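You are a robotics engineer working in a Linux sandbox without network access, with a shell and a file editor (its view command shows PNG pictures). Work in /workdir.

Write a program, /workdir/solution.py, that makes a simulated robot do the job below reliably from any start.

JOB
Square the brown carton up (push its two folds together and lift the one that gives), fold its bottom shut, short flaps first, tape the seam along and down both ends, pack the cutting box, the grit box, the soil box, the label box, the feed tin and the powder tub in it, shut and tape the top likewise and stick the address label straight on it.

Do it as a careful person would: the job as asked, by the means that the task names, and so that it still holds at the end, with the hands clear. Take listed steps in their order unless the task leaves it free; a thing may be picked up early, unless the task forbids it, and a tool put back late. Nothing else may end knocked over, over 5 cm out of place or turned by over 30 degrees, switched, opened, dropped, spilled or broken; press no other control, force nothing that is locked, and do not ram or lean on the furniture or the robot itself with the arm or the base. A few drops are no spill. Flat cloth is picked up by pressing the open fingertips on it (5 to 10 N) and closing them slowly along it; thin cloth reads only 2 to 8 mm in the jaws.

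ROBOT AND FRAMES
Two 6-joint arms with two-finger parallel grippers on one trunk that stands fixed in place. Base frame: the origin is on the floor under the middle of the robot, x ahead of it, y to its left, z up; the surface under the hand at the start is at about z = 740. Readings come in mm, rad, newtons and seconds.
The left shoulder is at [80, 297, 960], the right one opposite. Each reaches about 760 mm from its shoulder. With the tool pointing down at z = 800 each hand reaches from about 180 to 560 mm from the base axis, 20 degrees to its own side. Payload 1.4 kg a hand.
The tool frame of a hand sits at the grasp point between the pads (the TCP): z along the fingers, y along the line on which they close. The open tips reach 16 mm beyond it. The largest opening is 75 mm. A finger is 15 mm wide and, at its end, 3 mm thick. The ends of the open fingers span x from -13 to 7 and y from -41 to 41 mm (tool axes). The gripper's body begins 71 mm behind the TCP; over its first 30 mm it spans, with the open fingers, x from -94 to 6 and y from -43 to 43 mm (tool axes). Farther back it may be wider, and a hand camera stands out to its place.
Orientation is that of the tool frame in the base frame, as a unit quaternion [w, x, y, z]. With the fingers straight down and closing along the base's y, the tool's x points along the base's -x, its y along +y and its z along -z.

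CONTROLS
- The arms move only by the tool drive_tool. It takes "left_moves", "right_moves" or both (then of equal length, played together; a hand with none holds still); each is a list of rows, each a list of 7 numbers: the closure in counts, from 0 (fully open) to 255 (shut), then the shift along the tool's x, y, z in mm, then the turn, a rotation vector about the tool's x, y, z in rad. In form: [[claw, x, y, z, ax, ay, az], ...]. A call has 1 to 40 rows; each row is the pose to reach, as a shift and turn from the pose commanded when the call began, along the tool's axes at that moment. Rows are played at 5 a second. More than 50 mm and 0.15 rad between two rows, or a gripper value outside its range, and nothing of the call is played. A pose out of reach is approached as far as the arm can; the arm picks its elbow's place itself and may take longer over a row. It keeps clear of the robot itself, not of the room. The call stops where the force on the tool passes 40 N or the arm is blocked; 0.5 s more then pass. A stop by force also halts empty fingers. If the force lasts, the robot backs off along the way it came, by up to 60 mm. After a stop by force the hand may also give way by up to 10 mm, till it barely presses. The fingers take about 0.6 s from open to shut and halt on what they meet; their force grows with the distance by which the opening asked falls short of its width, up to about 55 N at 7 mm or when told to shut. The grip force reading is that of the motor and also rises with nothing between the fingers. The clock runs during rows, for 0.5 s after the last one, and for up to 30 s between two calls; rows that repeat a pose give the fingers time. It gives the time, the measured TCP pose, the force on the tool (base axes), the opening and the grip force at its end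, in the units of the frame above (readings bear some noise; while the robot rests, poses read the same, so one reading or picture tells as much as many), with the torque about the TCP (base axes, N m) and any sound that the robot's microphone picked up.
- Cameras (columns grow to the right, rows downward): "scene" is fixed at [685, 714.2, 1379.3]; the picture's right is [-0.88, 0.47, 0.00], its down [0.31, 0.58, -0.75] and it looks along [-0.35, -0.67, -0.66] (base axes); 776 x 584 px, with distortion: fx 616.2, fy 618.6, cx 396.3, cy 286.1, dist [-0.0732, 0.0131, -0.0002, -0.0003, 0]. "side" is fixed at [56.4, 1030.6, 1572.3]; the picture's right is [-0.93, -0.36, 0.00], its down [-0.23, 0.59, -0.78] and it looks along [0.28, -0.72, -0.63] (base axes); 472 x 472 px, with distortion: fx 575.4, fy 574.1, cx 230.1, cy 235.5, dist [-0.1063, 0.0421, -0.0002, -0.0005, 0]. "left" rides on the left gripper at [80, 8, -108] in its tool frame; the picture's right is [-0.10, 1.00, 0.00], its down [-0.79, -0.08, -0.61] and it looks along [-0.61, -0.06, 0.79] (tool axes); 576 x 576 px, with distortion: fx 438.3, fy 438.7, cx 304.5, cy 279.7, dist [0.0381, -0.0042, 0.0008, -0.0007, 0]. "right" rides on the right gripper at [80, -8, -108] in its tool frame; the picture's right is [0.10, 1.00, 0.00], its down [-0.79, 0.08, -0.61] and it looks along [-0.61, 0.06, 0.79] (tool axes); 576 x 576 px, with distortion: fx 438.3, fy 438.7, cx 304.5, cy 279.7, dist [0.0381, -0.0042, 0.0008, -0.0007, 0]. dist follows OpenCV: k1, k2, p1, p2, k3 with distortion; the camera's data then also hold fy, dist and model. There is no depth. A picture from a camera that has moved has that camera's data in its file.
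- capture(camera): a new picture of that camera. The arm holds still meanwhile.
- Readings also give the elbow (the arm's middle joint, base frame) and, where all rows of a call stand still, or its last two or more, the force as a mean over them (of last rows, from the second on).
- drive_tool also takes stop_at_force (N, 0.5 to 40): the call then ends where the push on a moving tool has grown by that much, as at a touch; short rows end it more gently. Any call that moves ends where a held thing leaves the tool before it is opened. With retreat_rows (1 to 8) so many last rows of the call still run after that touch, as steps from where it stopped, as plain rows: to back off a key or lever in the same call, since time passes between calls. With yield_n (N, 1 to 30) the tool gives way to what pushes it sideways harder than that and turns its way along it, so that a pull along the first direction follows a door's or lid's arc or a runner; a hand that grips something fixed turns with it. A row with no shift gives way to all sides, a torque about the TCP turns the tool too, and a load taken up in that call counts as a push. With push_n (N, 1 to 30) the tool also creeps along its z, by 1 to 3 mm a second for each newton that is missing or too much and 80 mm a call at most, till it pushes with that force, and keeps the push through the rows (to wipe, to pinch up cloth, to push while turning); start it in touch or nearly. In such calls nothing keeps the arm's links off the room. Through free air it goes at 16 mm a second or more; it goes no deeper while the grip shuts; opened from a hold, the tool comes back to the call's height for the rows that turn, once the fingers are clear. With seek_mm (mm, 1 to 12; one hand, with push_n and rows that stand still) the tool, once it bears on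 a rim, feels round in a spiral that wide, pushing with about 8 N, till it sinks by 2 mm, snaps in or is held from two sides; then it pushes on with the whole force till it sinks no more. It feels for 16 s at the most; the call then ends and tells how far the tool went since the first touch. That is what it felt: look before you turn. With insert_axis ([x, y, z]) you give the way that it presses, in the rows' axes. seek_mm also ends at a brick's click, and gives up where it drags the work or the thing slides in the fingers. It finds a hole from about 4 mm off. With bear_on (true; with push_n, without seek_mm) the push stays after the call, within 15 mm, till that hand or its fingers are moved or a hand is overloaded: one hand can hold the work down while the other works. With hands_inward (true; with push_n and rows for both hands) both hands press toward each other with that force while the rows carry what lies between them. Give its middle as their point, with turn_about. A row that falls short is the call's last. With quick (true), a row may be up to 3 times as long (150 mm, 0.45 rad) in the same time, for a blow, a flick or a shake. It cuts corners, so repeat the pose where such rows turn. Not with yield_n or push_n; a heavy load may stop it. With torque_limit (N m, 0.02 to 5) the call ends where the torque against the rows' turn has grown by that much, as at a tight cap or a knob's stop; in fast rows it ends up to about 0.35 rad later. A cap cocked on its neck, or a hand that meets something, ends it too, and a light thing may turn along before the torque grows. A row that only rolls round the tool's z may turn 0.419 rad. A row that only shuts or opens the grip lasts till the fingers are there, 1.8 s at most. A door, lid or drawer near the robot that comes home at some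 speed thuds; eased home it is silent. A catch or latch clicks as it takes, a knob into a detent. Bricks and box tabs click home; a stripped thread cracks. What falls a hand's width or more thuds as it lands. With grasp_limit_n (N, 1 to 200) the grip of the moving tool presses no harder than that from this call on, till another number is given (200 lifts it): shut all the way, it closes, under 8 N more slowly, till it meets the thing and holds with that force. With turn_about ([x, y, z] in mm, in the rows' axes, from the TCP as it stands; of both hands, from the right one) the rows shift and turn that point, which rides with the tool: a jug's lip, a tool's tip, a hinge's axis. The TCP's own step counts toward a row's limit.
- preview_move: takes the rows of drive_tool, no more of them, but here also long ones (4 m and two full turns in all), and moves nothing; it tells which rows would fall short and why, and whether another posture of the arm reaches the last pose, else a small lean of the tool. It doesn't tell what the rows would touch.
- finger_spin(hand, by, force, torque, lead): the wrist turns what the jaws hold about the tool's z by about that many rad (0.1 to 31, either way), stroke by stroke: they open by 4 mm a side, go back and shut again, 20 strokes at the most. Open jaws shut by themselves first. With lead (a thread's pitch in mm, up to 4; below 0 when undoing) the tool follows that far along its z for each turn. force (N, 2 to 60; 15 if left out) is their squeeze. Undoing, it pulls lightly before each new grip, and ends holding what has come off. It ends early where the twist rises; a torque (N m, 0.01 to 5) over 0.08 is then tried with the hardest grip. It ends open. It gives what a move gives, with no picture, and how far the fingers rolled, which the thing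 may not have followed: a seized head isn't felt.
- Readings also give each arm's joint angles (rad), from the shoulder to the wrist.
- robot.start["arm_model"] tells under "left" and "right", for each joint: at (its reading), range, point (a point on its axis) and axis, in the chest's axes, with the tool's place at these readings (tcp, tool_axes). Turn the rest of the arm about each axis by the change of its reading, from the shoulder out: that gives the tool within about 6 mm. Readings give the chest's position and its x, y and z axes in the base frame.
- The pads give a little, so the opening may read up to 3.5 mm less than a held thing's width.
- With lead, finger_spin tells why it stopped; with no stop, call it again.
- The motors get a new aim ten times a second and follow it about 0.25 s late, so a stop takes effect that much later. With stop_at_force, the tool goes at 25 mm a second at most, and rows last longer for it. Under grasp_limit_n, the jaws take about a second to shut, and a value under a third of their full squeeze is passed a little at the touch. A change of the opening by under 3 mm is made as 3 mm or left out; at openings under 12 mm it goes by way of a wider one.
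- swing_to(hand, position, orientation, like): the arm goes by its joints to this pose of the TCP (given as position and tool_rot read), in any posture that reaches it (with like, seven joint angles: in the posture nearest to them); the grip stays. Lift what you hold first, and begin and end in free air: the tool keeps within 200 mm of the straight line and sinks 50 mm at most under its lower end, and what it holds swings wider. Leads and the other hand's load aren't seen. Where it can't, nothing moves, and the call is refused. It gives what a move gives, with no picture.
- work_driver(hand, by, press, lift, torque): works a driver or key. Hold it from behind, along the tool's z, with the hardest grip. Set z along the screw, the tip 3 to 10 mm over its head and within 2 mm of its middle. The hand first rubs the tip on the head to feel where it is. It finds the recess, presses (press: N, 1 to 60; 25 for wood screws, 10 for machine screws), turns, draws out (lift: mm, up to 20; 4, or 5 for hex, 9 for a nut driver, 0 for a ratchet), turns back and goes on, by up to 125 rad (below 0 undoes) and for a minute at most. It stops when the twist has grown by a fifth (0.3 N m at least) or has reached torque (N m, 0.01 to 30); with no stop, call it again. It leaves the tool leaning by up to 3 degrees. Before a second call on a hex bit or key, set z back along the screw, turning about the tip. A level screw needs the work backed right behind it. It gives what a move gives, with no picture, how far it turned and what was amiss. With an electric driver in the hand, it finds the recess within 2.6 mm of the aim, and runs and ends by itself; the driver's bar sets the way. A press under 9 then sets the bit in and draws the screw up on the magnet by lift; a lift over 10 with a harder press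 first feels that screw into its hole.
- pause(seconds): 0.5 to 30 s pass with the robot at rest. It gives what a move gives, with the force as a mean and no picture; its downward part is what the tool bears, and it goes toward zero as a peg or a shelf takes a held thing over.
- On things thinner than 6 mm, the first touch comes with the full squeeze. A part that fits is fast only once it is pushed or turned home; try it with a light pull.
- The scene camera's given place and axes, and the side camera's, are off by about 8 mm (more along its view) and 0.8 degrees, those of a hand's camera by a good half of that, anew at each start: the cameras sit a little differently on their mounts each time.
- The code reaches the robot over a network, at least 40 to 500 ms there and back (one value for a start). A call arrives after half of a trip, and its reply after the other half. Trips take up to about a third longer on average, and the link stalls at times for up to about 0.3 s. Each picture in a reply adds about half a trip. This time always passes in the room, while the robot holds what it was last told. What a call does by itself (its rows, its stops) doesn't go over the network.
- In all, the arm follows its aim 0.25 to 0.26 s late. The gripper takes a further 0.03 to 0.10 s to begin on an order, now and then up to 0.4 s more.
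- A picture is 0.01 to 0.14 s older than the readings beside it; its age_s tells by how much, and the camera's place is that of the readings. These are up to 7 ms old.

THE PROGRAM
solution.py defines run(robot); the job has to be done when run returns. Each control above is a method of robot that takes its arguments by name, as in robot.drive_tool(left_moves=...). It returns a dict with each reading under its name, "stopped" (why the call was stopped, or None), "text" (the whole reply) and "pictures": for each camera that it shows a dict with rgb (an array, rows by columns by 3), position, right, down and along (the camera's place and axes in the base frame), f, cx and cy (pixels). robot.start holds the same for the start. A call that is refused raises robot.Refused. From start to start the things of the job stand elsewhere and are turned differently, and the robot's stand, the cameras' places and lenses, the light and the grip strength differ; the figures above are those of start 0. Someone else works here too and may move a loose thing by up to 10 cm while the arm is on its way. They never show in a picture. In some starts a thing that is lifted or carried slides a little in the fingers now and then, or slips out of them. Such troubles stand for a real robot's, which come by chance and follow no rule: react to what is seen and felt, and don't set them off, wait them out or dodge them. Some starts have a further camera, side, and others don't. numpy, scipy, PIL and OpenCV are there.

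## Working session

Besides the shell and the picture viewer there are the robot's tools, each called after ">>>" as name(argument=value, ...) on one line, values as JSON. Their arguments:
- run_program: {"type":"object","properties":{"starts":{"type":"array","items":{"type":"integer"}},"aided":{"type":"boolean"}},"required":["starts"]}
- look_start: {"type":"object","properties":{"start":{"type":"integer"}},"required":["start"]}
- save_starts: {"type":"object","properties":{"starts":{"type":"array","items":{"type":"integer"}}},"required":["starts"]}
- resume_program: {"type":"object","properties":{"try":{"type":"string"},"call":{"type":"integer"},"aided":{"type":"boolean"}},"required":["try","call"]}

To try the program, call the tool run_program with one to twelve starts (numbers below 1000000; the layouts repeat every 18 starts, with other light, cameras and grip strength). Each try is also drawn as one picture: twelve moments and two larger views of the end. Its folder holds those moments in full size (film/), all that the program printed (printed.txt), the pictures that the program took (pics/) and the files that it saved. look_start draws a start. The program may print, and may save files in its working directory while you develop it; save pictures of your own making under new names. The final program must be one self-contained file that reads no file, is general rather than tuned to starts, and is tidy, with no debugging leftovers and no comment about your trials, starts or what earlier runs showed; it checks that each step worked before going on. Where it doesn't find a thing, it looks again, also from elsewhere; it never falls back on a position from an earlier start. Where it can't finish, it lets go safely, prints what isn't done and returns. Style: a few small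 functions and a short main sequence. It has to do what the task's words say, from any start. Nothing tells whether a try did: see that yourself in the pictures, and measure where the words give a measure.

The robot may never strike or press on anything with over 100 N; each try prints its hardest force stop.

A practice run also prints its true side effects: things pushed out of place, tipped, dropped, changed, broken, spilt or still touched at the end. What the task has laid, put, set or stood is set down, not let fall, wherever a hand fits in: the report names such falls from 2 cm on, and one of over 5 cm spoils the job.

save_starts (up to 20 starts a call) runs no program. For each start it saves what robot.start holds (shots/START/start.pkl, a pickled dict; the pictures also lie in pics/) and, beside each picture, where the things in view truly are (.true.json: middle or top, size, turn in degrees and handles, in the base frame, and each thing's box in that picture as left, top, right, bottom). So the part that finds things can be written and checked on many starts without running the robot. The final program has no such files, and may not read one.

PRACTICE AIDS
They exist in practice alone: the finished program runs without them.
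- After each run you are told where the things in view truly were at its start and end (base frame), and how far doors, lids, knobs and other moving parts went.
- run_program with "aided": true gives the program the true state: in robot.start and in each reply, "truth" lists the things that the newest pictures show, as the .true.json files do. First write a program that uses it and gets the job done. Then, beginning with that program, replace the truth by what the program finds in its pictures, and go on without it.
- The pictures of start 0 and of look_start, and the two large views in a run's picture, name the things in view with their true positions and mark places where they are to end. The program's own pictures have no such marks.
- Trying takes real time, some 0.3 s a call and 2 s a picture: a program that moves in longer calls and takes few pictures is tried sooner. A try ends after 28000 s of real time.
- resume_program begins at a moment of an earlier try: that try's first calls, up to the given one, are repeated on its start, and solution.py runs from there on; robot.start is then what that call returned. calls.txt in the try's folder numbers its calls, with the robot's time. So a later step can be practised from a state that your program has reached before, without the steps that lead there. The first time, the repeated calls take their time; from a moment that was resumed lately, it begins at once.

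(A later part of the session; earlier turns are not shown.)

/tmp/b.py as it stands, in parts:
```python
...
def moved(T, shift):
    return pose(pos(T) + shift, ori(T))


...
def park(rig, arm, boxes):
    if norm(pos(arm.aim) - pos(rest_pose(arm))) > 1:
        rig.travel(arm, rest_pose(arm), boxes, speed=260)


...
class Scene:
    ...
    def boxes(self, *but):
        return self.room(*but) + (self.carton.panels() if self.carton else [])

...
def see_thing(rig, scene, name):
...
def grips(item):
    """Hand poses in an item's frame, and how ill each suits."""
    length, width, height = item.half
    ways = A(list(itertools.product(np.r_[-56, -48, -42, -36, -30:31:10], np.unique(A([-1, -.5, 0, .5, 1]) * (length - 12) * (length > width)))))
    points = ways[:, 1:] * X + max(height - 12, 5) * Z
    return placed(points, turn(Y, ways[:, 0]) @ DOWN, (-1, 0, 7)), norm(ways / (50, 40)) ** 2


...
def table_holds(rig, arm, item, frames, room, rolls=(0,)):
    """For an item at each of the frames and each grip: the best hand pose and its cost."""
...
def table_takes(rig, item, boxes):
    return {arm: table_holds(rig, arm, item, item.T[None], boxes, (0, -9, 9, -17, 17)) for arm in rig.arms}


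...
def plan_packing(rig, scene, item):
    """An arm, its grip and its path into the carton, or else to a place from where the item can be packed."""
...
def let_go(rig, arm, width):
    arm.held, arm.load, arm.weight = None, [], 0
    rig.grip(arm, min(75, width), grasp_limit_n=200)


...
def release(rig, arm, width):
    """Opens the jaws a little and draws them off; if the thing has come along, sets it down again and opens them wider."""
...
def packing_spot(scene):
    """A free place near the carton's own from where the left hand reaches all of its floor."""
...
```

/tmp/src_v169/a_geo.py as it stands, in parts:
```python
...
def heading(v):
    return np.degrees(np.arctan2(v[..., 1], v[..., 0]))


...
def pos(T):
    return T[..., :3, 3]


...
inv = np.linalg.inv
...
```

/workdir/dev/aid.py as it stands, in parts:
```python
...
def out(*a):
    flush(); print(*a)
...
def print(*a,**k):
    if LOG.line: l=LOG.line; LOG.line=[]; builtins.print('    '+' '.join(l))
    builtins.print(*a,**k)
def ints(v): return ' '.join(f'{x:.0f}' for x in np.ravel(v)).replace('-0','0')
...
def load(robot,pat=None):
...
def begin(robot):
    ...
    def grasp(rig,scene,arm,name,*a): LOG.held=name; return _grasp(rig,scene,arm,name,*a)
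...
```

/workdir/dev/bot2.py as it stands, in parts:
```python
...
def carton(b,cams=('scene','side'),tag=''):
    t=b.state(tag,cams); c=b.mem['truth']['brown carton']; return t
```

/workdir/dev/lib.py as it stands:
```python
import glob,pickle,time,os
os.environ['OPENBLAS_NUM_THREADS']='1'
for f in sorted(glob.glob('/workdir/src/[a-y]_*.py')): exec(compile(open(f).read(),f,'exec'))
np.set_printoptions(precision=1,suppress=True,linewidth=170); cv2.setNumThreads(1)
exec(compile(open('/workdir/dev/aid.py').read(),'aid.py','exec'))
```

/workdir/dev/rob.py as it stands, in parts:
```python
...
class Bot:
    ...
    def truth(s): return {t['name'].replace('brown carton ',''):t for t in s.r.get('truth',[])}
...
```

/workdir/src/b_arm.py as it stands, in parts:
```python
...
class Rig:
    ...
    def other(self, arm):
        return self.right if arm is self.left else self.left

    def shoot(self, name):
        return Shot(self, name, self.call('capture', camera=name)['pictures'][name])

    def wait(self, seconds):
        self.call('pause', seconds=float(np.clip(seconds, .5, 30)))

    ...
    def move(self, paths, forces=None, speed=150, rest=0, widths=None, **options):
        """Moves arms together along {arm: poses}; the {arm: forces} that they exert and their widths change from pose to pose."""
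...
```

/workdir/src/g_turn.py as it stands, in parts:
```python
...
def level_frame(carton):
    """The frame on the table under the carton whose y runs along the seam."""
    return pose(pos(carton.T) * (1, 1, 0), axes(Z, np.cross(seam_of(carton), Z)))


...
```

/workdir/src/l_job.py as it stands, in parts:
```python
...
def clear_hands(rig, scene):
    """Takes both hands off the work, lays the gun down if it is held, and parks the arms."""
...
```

```bash
cd /workdir; grep -h -B1 'slipped' /tmp/logs16[0-9]/*.txt /tmp/logs17*/*.txt | cut -c1-2000 | awk '{l=length($0); print substr($0, l>260?l-260:1)}' | grep -v '^--' | head -90
```

```text
    gun:1(100 -16 0) [tape gu 58 e4 2 2 q35/1] <62 stopped in row 3 (right hand): the held thing left the tool>
Trouble: something slipped out of the right hand
    tip:7 tip:4 c528(418 -57 h139 k90 f90 90 90 86) [gun 3 -3 -2 0 69] <539 stopped in row 4 (right hand): the held thing left the tool>
Trouble: something slipped out of the right hand
    <234 stopped in row 16 (right hand): the held thing left the tool>
Trouble: something slipped out of the right hand
e gu 250 e2 3 2 q41/1] [tape gu 263 e-108 -27 1 q17/3] [tape gu 265 e-4 -3 0 q43/1] [gun 2 -1 -6 0 55] [gun -1 0 0 -3 62] [wall -2] roll:38(136 -57 48) roll:2(-60 0 78) [wall 1 8 rip] <300 snap> <302 stopped in row 38 (right hand): the held thing left the tool>
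Trouble: something slipped out of the right hand
    [tape gu 814 e8 6 1 q15/1] <818 stopped in row 3 (right hand): the held thing left the tool>
Trouble: something slipped out of the right hand
    tip:5 tip:5 c189(435 -60 h138 k91 f92 90 94 90) [tape gu 191 e-4 -1 1 q47/1] [gun 2 0 -5 0 71] <199 stopped in row 5 (right hand): the held thing left the tool>
Trouble: something slipped out of the right hand
    c417 feedl:6 [feed ti 420 e-4 0 0 q27/1] c430 feedl:6 [feed ti 433 e-4 1 0 q28/1] [grip feed tin 47/51] <438 stopped in row 4 (left hand): the held thing left the tool>
Trouble: something slipped out of the left hand
    c321 [powder  324 e-4 2 0 q24/1] [grip powder tub 39/43] <333 stopped in row 8 (left hand): the held thing left the tool>
Trouble: something slipped out of the left hand
    label:10 c340 feedl:6 [feed ti 343 e0 3 0 q27/1] c368 cuttl:11 [cutting 371 e8 2 0 q46/1] c381 cuttl:11 [cutting 384 e-5 34 1 q26/1] c411 gritl:14 [grit bo 414 e3 1 0 q42/1] <421 stopped in row 3 (left hand): the held thing left the tool>
Trouble: something slipped out of the left hand
    gritl>:15 <456 stopped in row 3 (left hand): the held thing left the tool>
Trouble: something slipped out of the left hand
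    c470 gritl>:15 c493 c509 gritr:8 [grip grit box 56/52] c536 c553 powdl:19 [powder  556 e-2 9 0 q34/1] <563 stopped in row 3 (left hand): the held thing left the tool>
Trouble: something slipped out of the left hand
    cuttl:14 [cutting 419 e1 3 0 q43/1] [feel 19] [feel 19] c444 gritl:12 c471 powdl:14 <481 stopped in row 3 (left hand): the held thing left the tool>
Trouble: something slipped out of the left hand
l:6 [label b 317 e-20 15 -62 q18/1] c342 feedl:5 [feed ti 345 e3 1 0 q29/1] c367 cuttl:8 [cutting 370 e11 -19 1 q30/1] c393 powdl:12 c419 soill:13 [soil bo 422 e3 -1 0 q48/1] [grip soil box 62/54] <429 stopped in row 3 (left hand): the held thing left the tool>
Trouble: something slipped out of the left hand
    c441 soill:13 [soil bo 444 e2 4 1 q36/1] [grip soil box 61/54] <451 stopped in row 3 (left hand): the held thing left the tool>
Trouble: something slipped out of the left hand
    c463 soill:13 [soil bo 466 e2 4 -1 q44/1] [grip soil box 61/54] <474 thud> <474 stopped in row 13 (left hand): the held thing left the tool>
Trouble: something slipped out of the left hand
```

```bash
cd /workdir/dev; cat > /tmp/t.py <<'E'
from lib import *
rig,scene,i=load(None,'13-929_6_*')
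for n in ('label box','feed tin','cutting box','powder tub'): scene.packed.append(scene.things.pop(n).name)
scene.carton=scene.carton.but(T=packing_spot(scene)@inv(level_frame(scene.carton))@scene.carton.T)
for n,t in scene.things.items(): print(n,ints(pos(t.T)),ints(heading(t.T[:3,0])))
item=scene.things['soil box']
p=plan_packing(rig,scene,item); print(p.cost,p.arm.hand,p.place is None); print(np.round(p.grip,2))
takes=table_takes(rig,item,scene.boxes(item.name))
for arm in rig.arms:
    for rolls in ((0,),(-9,9),(-17,17)):
        poses,costs=table_holds(rig,arm,item,item.T[None],scene.boxes(item.name),rolls)
        k=(costs[0]+grips(item)[1]).argmin(); print(arm.hand,rolls,costs[0,k],ints(pos(inv(item.T)@poses[0,k])),ints(100*(inv(item.T)@poses[0,k])[:3,2]))
pickle.dump(p.grip,open('/tmp/grip85.pkl','wb'))
E
PYTHONPATH=. python3 /tmp/t.py; grep -n 'def hull' -A22 ../src/a_geo.py
```

```text
187:def hull(hand, width):
188-    """Balls that outline an arm, as rows of link, x, y, z and radius."""
189-    balls = [(1, 0, 0, z, 42) for z in (130, 200, 264)] + [(2, x, 0, 60, 38) for x in (60, 120, 180, 245)]
190-    balls += [(3, 40, 0, 45, 35), (3, 74, 0, 58, 38), (4, 0, 0, 0, 34), (4, 45, 0, 0, 34),
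191-              (6, 80, 8 * SIDE[hand], -108, 21), (6, 52, 0, -115, 9), (6, 36, 0, -117, 9), (6, 20, 0, -120, 9)]
192-    balls += [(6, x, y, -80, 10) for x in (-84, -58, -30, -4) for y in (-33, 0, 33)]
193-    balls += [(6, x, side * (width / 2 + 22), -66, 9) for x in (-85, -58, -30, -3) for side in (-1, 1)]
194-    for z, back, thick in FINGER:
195-        balls += [(6, x, side * (width + thick) / 2, z, thick / 2) for side in (-1, 1)
196-                  for x in np.linspace(back + thick / 2, 6 - thick / 2, 2 if z > -10 else 3)]
197-    return A(balls, float)
198-
199-
200-def ball_centres(hand, q, balls):
201-    frames = np.stack(links(hand, q), -3)
202-    return apply(frames[..., balls[:, 0].astype(int), :, :], balls[:, 1:4])
203-
204-
205-def clearance(points, boxes, table=True):
206-    """Each point's distance from the table top and the nearest box (below 0: inside)."""
207-    flat = points.reshape(-1, 3).astype(np.float32)
208-    least = flat[:, 2] - np.float32(TABLE if table else 0)
209-    for b in boxes:Traceback (most recent call last):
  File "/tmp/t.py", line 1, in <module>
    from lib import *
  File "/workdir/dev/lib.py", line 3, in <module>
    for f in sorted(glob.glob('/workdir/src/[a-y]_*.py')): exec(compile(open(f).read(),f,'exec'))
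                                                           ~~~~^^^^^^^^^^^^^^^^^^^^^^^^^^^^^^^^^^
  File "/workdir/src/a_geo.py", line 9, in <module>
    import cv2
ModuleNotFoundError: No module named 'cv2'
```

```bash
cd /workdir/dev; PYTHONPATH=.:$PYTHONPATH python3 /tmp/t.py
```

```text
soil box 627 259 760 86
grit box 500 100 759 135
tape gun 497 -542 769 35
label feeder 759 -351 778 1
12.420345179843011 left True
[[ -0.9  -0.    0.3 -36.3]
 [ -0.1   1.   -0.3   2.7]
 [ -0.3  -0.3  -0.9  13.8]
 [  0.    0.    0.    1. ]]
left (0,) 108.41143891965721 -34 0 15 0 0 -100
left (-9, 9) 62.21466042657625 2 2 15 -17 -15 -97
left (-17, 17) 4.624267928622731 1 3 15 0 -29 -96
right (0,) 238.06752601000082 -39 0 11 83 0 -56
right (-9, 9) 182.21656973204946 -39 1 11 83 -9 -55
right (-17, 17) 144.77240397578527 -39 2 11 83 -16 -53
```

```bash
cd /workdir/dev; rm -f /tmp/slot*; cat > exp.py <<'E'
from lib import *
def run(robot):
    rig,scene,i=begin(robot); arm=rig.left
    for k,F in enumerate((16,22,28,35)):
        try: os.close(os.open(f'/tmp/slot{k}',os.O_CREAT|os.O_EXCL)); break
        except FileExistsError: pass
    out('FORCE',F)
    park(rig,rig.right,scene.boxes())
    item=scene.things['soil box']; grip=pickle.load(open('/tmp/grip85.pkl','rb'))
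    def state(tag):
        rig.shoot('left'); t=rig.truth['soil box']; out(f'   {tag} w{arm.opening:.1f} z{t["centre"][2]-760:.0f} tilt {t.get("tilt",0):.0f}',t['n']==rig.n)
    for force in (9,14):
        try:
            ok=grasp(rig,scene,arm,'soil box',grip,54,force) or grasp(rig,scene,arm,'soil box',grip,54,force)
            out(' force',force,ok,arm.opening)
            if not ok: continue
            at=arm.aim; arm.load=[(0,0,0,30)]
            rig.move({arm:moved(at,25*Z)},speed=100); state('lift')
            rig.move({arm:moved(at,A([[-50,0,28],[0,-40,28],[-40,30,28],[0,0,25]]))},speed=200); state('shake')
            rig.move({arm:at},speed=50); release(rig,arm,54); see_thing(rig,scene,'soil box')
        except Failed as e:
            out('  ',e); clear_hands(rig,scene)
    for name in GOODS:
        try:
            item=scene.things[name]; takes=table_takes(rig,item,scene.boxes(name))
            a=min(rig.arms,key=lambda a:(takes[a][1][0]+grips(item)[1]).min()); k=(takes[a][1][0]+grips(item)[1]).argmin(); park(rig,rig.other(a),scene.boxes())
            ok=grasp(rig,scene,a,name,inv(item.T)@takes[a][0][0,k],2*item.half[1],F); rig.wait(3); out(name,ok,a.opening,rig.last[a.hand+'_grasp_force'])
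            let_go(rig,a,75); rig.move({a:moved(a.aim,55*Z)})
        except Failed as e: out('  ',e); clear_hands(rig,scene)
E
rm -f log*
```

```text
(no output)
```

>>> run_program(starts=[85,67,49,31], aided=true)

```text
start 85: the program ran to its end; ended at 348 s after 182 calls; force stops 0; side effects: none; picture: runs/174_start85/film.png
truly, at the start (base frame, mm): brown carton middle [525.0, -135.0, 742.0], turned -90.0 degrees; cutting box middle [449.0, 236.0, 760.0], turned 109.0 degrees; brown carton inside top [480.0, -135.0, 828.0], turned -90.0 degrees; grit box middle [453.0, 90.0, 759.0], turned 177.0 degrees; soil box middle [636.0, 256.0, 760.0], turned 85.0 degrees; label box middle [370.0, 52.0, 752.0], turned -86.0 degrees; feed tin middle [598.0, 145.0, 759.0], turned -66.0 degrees; powder tub middle [729.0, 236.0, 760.0], turned 57.0 degrees; address label middle [750.0, -360.0, 815.0], turned -90.0 degrees; brown carton left bottom flap middle [435.0, -100.0, 749.0], turned to 0.0 degrees (shut 90.0, open 0.0); brown carton front bottom flap middle [431.0, -135.0, 742.0], turned to 0.0 degrees (shut 90.0, open 0.0); brown carton back bottom flap middle [431.0, -305.0, 752.0], turned to 0.0 degrees (shut 90.0, open 0.0); brown carton left wall middle [525.0, -100.0, 749.0], turned to 2.0 degrees (shut 90.0, open 0.0); brown carton back wall middle [525.0, -305.0, 752.0], turned to 178.0 degrees (shut 90.0, open 0.0); brown carton left top flap middle [615.0, -100.0, 749.0], turned to 0.0 degrees (shut 90.0, open 0.0); brown carton front top flap middle [619.0, -135.0, 742.0], turned to 0.0 degrees (shut 90.0, open 0.0)
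truly, at the end (base frame, mm): brown carton middle [525.0, -135.0, 742.0], turned -90.0 degrees; cutting box middle [449.0, 236.0, 760.0], turned 109.0 degrees; brown carton inside top [480.0, -135.0, 828.0], turned -90.0 degrees; grit box middle [453.0, 91.0, 759.0], turned 177.0 degrees; soil box middle [627.0, 261.0, 760.0], turned 77.0 degrees; label box middle [370.0, 52.0, 752.0], turned -86.0 degrees; feed tin middle [597.0, 147.0, 759.0], turned -66.0 degrees; powder tub middle [730.0, 236.0, 760.0], turned 58.0 degrees; address label middle [750.0, -360.0, 815.0], turned -90.0 degrees; brown carton left bottom flap middle [435.0, -100.0, 749.0], turned to 0.0 degrees (shut 90.0, open 0.0); brown carton left wall middle [525.0, -100.0, 749.0], turned to 2.0 degrees (shut 90.0, open 0.0); brown carton front bottom flap middle [431.0, -135.0, 742.0], turned to 0.0 degrees (shut 90.0, open 0.0); brown carton left top flap middle [615.0, -100.0, 749.0], turned to 0.0 degrees (shut 90.0, open 0.0); brown carton front top flap middle [619.0, -135.0, 742.0], turned to 0.0 degrees (shut 90.0, open 0.0); brown carton back bottom flap middle [431.0, -305.0, 752.0], turned to 0.0 degrees (shut 90.0, open 0.0); brown carton back wall middle [525.0, -305.0, 752.0], turned to 178.0 degrees (shut 90.0, open 0.0)
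truly, parts that move: brown carton left bottom flap turns from 90 (shut) to 0 (open) degrees: 0 at the start, 0 to 0 on the way, 0 at the end; brown carton front bottom flap turns from 90 (shut) to 0 (open) degrees: 0 at the start, 0 to 0 on the way, 0 at the end; brown carton back bottom flap turns from 90 (shut) to 0 (open) degrees: 0 at the start, 0 to 0 on the way, 0 at the end; brown carton left wall turns from 90 (shut) to 0 (open) degrees: 2 at the start, 2 to 2 on the way, 2 at the end; brown carton back wall turns from 90 (shut) to 0 (open) degrees: 178 at the start, 178 to 178 on the way, 178 at the end; brown carton left top flap turns from 90 (shut) to 0 (open) degrees: 0 at the start, 0 to 0 on the way, 0 at the end; brown carton front top flap turns from 90 (shut) to 0 (open) degrees: 0 at the start, 0 to 0 on the way, 0 at the end; brown carton back top flap turns from 90 (shut) to 0 (open) degrees: 0 at the start, 0 to 0 on the way, 0 at the end

start 67: the program ran to its end; ended at 284 s after 162 calls; force stops 0; side effects: none; picture: runs/174_start67/film.png
truly, at the start (base frame, mm): brown carton middle [525.0, -135.0, 742.0], turned -90.0 degrees; cutting box middle [449.0, 236.0, 760.0], turned 109.0 degrees; brown carton inside top [480.0, -135.0, 828.0], turned -90.0 degrees; grit box middle [453.0, 90.0, 759.0], turned 177.0 degrees; soil box middle [636.0, 256.0, 760.0], turned 85.0 degrees; label box middle [370.0, 52.0, 752.0], turned -86.0 degrees; feed tin middle [598.0, 145.0, 759.0], turned -66.0 degrees; powder tub middle [729.0, 236.0, 760.0], turned 57.0 degrees; address label middle [750.0, -360.0, 815.0], turned -90.0 degrees; brown carton left bottom flap middle [435.0, -100.0, 749.0], turned to 0.0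 degrees (shut 90.0, open 0.0); brown carton front bottom flap middle [431.0, -135.0, 742.0], turned to 0.0 degrees (shut 90.0, open 0.0); brown carton back bottom flap middle [431.0, -305.0, 752.0], turned to 0.0 degrees (shut 90.0, open 0.0); brown carton left wall middle [525.0, -100.0, 749.0], turned to 2.0 degrees (shut 90.0, open 0.0); brown carton right bottom flap middle [435.0, -340.0, 745.0], turned to -0.0 degrees (shut 90.0, open 0.0); brown carton back wall middle [525.0, -305.0, 752.0], turned to 178.0 degrees (shut 90.0, open 0.0); brown carton left top flap middle [615.0, -100.0, 749.0], turned to 0.0 degrees (shut 90.0, open 0.0)
truly, at the end (base frame, mm): brown carton middle [525.0, -135.0, 742.0], turned -90.0 degrees; cutting box middle [447.0, 235.0, 760.0], turned 109.0 degrees; brown carton inside top [480.0, -135.0, 828.0], turned -90.0 degrees; grit box middle [453.0, 90.0, 759.0], turned 177.0 degrees; soil box middle [580.0, 231.0, 760.0], turned 80.0 degrees; label box middle [369.0, 52.0, 752.0], turned -85.0 degrees; feed tin middle [598.0, 145.0, 759.0], turned -66.0 degrees; powder tub middle [729.0, 239.0, 760.0], turned 58.0 degrees; address label middle [750.0, -360.0, 815.0], turned -90.0 degrees; brown carton left bottom flap middle [435.0, -100.0, 749.0], turned to 0.0 degrees (shut 90.0, open 0.0); brown carton left wall middle [525.0, -100.0, 749.0], turned to 2.0 degrees (shut 90.0, open 0.0); brown carton front bottom flap middle [431.0, -135.0, 742.0], turned to 0.0 degrees (shut 90.0, open 0.0); brown carton left top flap middle [615.0, -100.0, 749.0], turned to 0.0 degrees (shut 90.0, open 0.0); brown carton front top flap middle [619.0, -135.0, 742.0], turned to 0.0 degrees (shut 90.0, open 0.0); brown carton back bottom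 flap middle [431.0, -305.0, 752.0], turned to 0.0 degrees (shut 90.0, open 0.0); brown carton right bottom flap middle [435.0, -340.0, 745.0], turned to -0.0 degrees (shut 90.0, open 0.0)
truly, parts that move: brown carton left bottom flap turns from 90 (shut) to 0 (open) degrees: 0 at the start, 0 to 0 on the way, 0 at the end; brown carton front bottom flap turns from 90 (shut) to 0 (open) degrees: 0 at the start, 0 to 0 on the way, 0 at the end; brown carton back bottom flap turns from 90 (shut) to 0 (open) degrees: 0 at the start, 0 to 0 on the way, 0 at the end; brown carton left wall turns from 90 (shut) to 0 (open) degrees: 2 at the start, 2 to 2 on the way, 2 at the end; brown carton right bottom flap turns from 90 (shut) to 0 (open) degrees: -0 at the start, -0 to -0 on the way, -0 at the end; brown carton back wall turns from 90 (shut) to 0 (open) degrees: 178 at the start, 178 to 178 on the way, 178 at the end; brown carton left top flap turns from 90 (shut) to 0 (open) degrees: 0 at the start, 0 to 0 on the way, 0 at the end; brown carton front top flap turns from 90 (shut) to 0 (open) degrees: 0 at the start, 0 to 0 on the way, 0 at the end

start 49: the program ran to its end; ended at 237 s after 129 calls; force stops 0; side effects: none; picture: runs/174_start49/film.png
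truly, at the start (base frame, mm): brown carton middle [525.0, -135.0, 742.0], turned -90.0 degrees; cutting box middle [449.0, 236.0, 760.0], turned 109.0 degrees; brown carton inside top [480.0, -135.0, 828.0], turned -90.0 degrees; grit box middle [453.0, 90.0, 759.0], turned 177.0 degrees; soil box middle [636.0, 256.0, 760.0], turned 85.0 degrees; label box middle [370.0, 52.0, 752.0], turned -86.0 degrees; feed tin middle [598.0, 145.0, 759.0], turned -66.0 degrees; powder tub middle [729.0, 236.0, 760.0], turned 57.0 degrees; address label middle [750.0, -360.0, 815.0], turned -90.0 degrees; brown carton front bottom flap middle [431.0, -135.0, 742.0], turned to 0.0 degrees (shut 90.0, open 0.0); brown carton left bottom flap middle [435.0, -100.0, 749.0], turned to 0.0 degrees (shut 90.0, open 0.0); brown carton back bottom flap middle [431.0, -305.0, 752.0], turned to 0.0 degrees (shut 90.0, open 0.0); brown carton right bottom flap middle [435.0, -340.0, 745.0], turned to -0.0 degrees (shut 90.0, open 0.0); brown carton left wall middle [525.0, -100.0, 749.0], turned to 2.0 degrees (shut 90.0, open 0.0); brown carton back wall middle [525.0, -305.0, 752.0], turned to 178.0 degrees (shut 90.0, open 0.0); brown carton right wall middle [525.0, -340.0, 745.0], turned to 2.0 degrees (shut 90.0, open 0.0)
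truly, at the end (base frame, mm): brown carton middle [525.0, -135.0, 742.0], turned -90.0 degrees; cutting box middle [450.0, 236.0, 760.0], turned 110.0 degrees; brown carton inside top [480.0, -135.0, 828.0], turned -90.0 degrees; grit box middle [453.0, 89.0, 759.0], turned 177.0 degrees; soil box middle [575.0, 246.0, 760.0], turned 83.0 degrees; label box middle [371.0, 52.0, 752.0], turned -85.0 degrees; feed tin middle [598.0, 145.0, 759.0], turned -66.0 degrees; powder tub middle [727.0, 233.0, 760.0], turned 58.0 degrees; address label middle [750.0, -360.0, 815.0], turned -90.0 degrees; brown carton left bottom flap middle [435.0, -100.0, 749.0], turned to 0.0 degrees (shut 90.0, open 0.0); brown carton left wall middle [525.0, -100.0, 749.0], turned to 2.0 degrees (shut 90.0, open 0.0); brown carton front bottom flap middle [431.0, -135.0, 742.0], turned to 0.0 degrees (shut 90.0, open 0.0); brown carton left top flap middle [615.0, -100.0, 749.0], turned to 0.0 degrees (shut 90.0, open 0.0); brown carton front top flap middle [619.0, -135.0, 742.0], turned to 0.0 degrees (shut 90.0, open 0.0); brown carton back bottom flap middle [431.0, -305.0, 752.0], turned to 0.0 degrees (shut 90.0, open 0.0); brown carton right bottom flap middle [435.0, -340.0, 745.0], turned to -0.0 degrees (shut 90.0, open 0.0)
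truly, parts that move: brown carton front bottom flap turns from 90 (shut) to 0 (open) degrees: 0 at the start, 0 to 0 on the way, 0 at the end; brown carton left bottom flap turns from 90 (shut) to 0 (open) degrees: 0 at the start, 0 to 0 on the way, 0 at the end; brown carton back bottom flap turns from 90 (shut) to 0 (open) degrees: 0 at the start, 0 to 0 on the way, 0 at the end; brown carton right bottom flap turns from 90 (shut) to 0 (open) degrees: -0 at the start, -0 to -0 on the way, -0 at the end; brown carton left wall turns from 90 (shut) to 0 (open) degrees: 2 at the start, 2 to 2 on the way, 2 at the end; brown carton back wall turns from 90 (shut) to 0 (open) degrees: 178 at the start, 178 to 178 on the way, 178 at the end; brown carton right wall turns from 90 (shut) to 0 (open) degrees: 2 at the start, 2 to 2 on the way, 2 at the end; brown carton right top flap turns from 90 (shut) to 0 (open) degrees: -0 at the start, -0 to -0 on the way, -0 at the end

start 31: the program ran to its end; ended at 275 s after 147 calls; force stops 0; side effects: none; picture: runs/174_start31/film.png
truly, at the start (base frame, mm): brown carton middle [525.0, -135.0, 742.0], turned -90.0 degrees; cutting box middle [449.0, 236.0, 760.0], turned 109.0 degrees; brown carton inside top [480.0, -135.0, 828.0], turned -90.0 degrees; grit box middle [453.0, 90.0, 759.0], turned 177.0 degrees; soil box middle [636.0, 256.0, 760.0], turned 85.0 degrees; label box middle [370.0, 52.0, 752.0], turned -86.0 degrees; feed tin middle [598.0, 145.0, 759.0], turned -66.0 degrees; powder tub middle [729.0, 236.0, 760.0], turned 57.0 degrees; address label middle [750.0, -360.0, 815.0], turned -90.0 degrees; brown carton left bottom flap middle [435.0, -100.0, 749.0], turned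 to 0.0 degrees (shut 90.0, open 0.0); brown carton front bottom flap middle [431.0, -135.0, 742.0], turned to 0.0 degrees (shut 90.0, open 0.0); brown carton back bottom flap middle [431.0, -305.0, 752.0], turned to 0.0 degrees (shut 90.0, open 0.0); brown carton left wall middle [525.0, -100.0, 749.0], turned to 2.0 degrees (shut 90.0, open 0.0); brown carton right bottom flap middle [435.0, -340.0, 745.0], turned to -0.0 degrees (shut 90.0, open 0.0); brown carton back wall middle [525.0, -305.0, 752.0], turned to 178.0 degrees (shut 90.0, open 0.0); brown carton right wall middle [525.0, -340.0, 745.0], turned to 2.0 degrees (shut 90.0, open 0.0)
truly, at the end (base frame, mm): brown carton middle [525.0, -135.0, 742.0], turned -90.0 degrees; cutting box middle [449.0, 236.0, 760.0], turned 110.0 degrees; brown carton inside top [480.0, -135.0, 828.0], turned -90.0 degrees; grit box middle [453.0, 90.0, 759.0], turned 177.0 degrees; soil box middle [634.0, 256.0, 760.0], turned 86.0 degrees; label box middle [370.0, 52.0, 752.0], turned -86.0 degrees; feed tin middle [598.0, 146.0, 759.0], turned -65.0 degrees; powder tub middle [729.0, 233.0, 760.0], turned 57.0 degrees; address label middle [750.0, -360.0, 815.0], turned -90.0 degrees; brown carton left bottom flap middle [435.0, -100.0, 749.0], turned to 0.0 degrees (shut 90.0, open 0.0); brown carton left wall middle [525.0, -100.0, 749.0], turned to 2.0 degrees (shut 90.0, open 0.0); brown carton front bottom flap middle [431.0, -135.0, 742.0], turned to 0.0 degrees (shut 90.0, open 0.0); brown carton left top flap middle [615.0, -100.0, 749.0], turned to 0.0 degrees (shut 90.0, open 0.0); brown carton front top flap middle [619.0, -135.0, 742.0], turned to 0.0 degrees (shut 90.0, open 0.0); brown carton back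 bottom flap middle [431.0, -305.0, 752.0], turned to 0.0 degrees (shut 90.0, open 0.0); brown carton right bottom flap middle [435.0, -340.0, 745.0], turned to -0.0 degrees (shut 90.0, open 0.0)
truly, parts that move: brown carton left bottom flap turns from 90 (shut) to 0 (open) degrees: 0 at the start, 0 to 0 on the way, 0 at the end; brown carton front bottom flap turns from 90 (shut) to 0 (open) degrees: 0 at the start, 0 to 0 on the way, 0 at the end; brown carton back bottom flap turns from 90 (shut) to 0 (open) degrees: 0 at the start, 0 to 0 on the way, 0 at the end; brown carton left wall turns from 90 (shut) to 0 (open) degrees: 2 at the start, 2 to 2 on the way, 2 at the end; brown carton right bottom flap turns from 90 (shut) to 0 (open) degrees: -0 at the start, -0 to -0 on the way, -0 at the end; brown carton back wall turns from 90 (shut) to 0 (open) degrees: 178 at the start, 178 to 178 on the way, 178 at the end; brown carton right wall turns from 90 (shut) to 0 (open) degrees: 2 at the start, 2 to 2 on the way, 2 at the end; brown carton right top flap turns from 90 (shut) to 0 (open) degrees: -0 at the start, -0 to -0 on the way, -0 at the end
```

```bash
cd /workdir; cat dev/log*.txt | grep -v 'align\|c66' | cut -c1-200
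```

```text
  c67 at 518 -221 h90 k2 | guess -88 106 0 r0 | seen 0 0 0 r0 k0 q90/32
=== 13-3230 cams ['scene', 'side'] y561 worst 3 near 344
FORCE 16
    [soil bo 70 e2 -4 0 q42/1] [grip soil box 60/54]
 force 9 True 60.0
   lift w57.0 z6 tilt 7 True
   shake w56.0 z18 tilt 8 True
    [soil bo 91 e2 -4 0 q41/1] [grip soil box 60/54]
 force 14 True 60.0
   lift w57.2 z5 tilt 6 True
   shake w56.0 z17 tilt 12 True
powder tub True 44.0 13.0
label box True 33.5 12.5
feed tin True 50.5 13.4
    [soil bo 137 e3 2 0 q51/1] [soil bo 141 e2 3 0 q45/3]
soil box False 75.0 0.1
    [cutting 146 e3 -1 0 q52/1]
cutting box True 43.0 14.0
grit box True 52.0 17.5
  c67 at 517 -219 h90 k2 | guess -87 104 0 r0 | seen 0 0 0 r0 k0 q90/32
=== 13-929 cams ['scene', 'side'] y453 worst 3 near 343
FORCE 22
    [soil bo 70 e3 -3 0 q51/1] [grip soil box 62/54]
 force 9 True 61.6
   lift w57.7 z4 tilt 5 True
   shake w57.1 z14 tilt 16 True
    [soil bo 90 e3 -3 -1 q49/1] [grip soil box 62/54]
 force 14 True 61.9
   lift w57.7 z4 tilt 5 True
   shake w56.8 z14 tilt 8 True
powder tub True 42.0 17.5
    [label b 122 e-13 -5 26 q30/1] [label b 127 e1 -3 0 q49/3] <128 right hand the arm would meet the other arm> <130 right hand the arm would meet the other arm> <132 right hand the arm would meet th
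label box False 64.1 0.0
feed tin True 49.8 17.2
soil box True 56.6 17.3
cutting box True 42.8 17.4
grit box True 51.8 17.2
  c67 at 520 -222 h90 k2 | guess -90 107 0 r0 | seen 0 0 0 r0 k0 q89/32
=== 13-1442 cams ['scene', 'side'] y-635 worst 3 near 346
FORCE 35
   the left arm does not get where it should
   the left arm does not get where it should
powder tub True 42.2 31.4
    [label b 83 e-13 -4 26 q28/1] <89 right hand the arm would meet the other arm> <91 right hand the arm would meet the other arm> <93 right hand the arm would meet the other arm> [grip label box 0/3
label box False 63.9 0.1
feed tin True 50.0 34.6
    [grip soil box 59/54]
soil box True 58.8 32.9
cutting box True 40.5 31.0
grit box True 51.7 34.1
  c67 at 521 -223 h90 k2 | guess -91 108 0 r0 | seen 0 0 0 r0 k0 q89/32
=== 13-2602 cams ['scene', 'side'] y-680 worst 4 near 347
FORCE 28
   the left arm does not get where it should
   the left arm does not get where it should
powder tub True 41.8 25.7
    [label b 82 e1 -3 0 q45/1]
label box True 32.8 27.5
feed tin True 50.2 26.1
    [soil bo 101 e3 0 1 q50/1]
soil box False 75.0 0.0
cutting box True 42.5 26.1
    [grit bo 121 e1 -3 0 q44/1]
grit box True 51.7 29.0
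```

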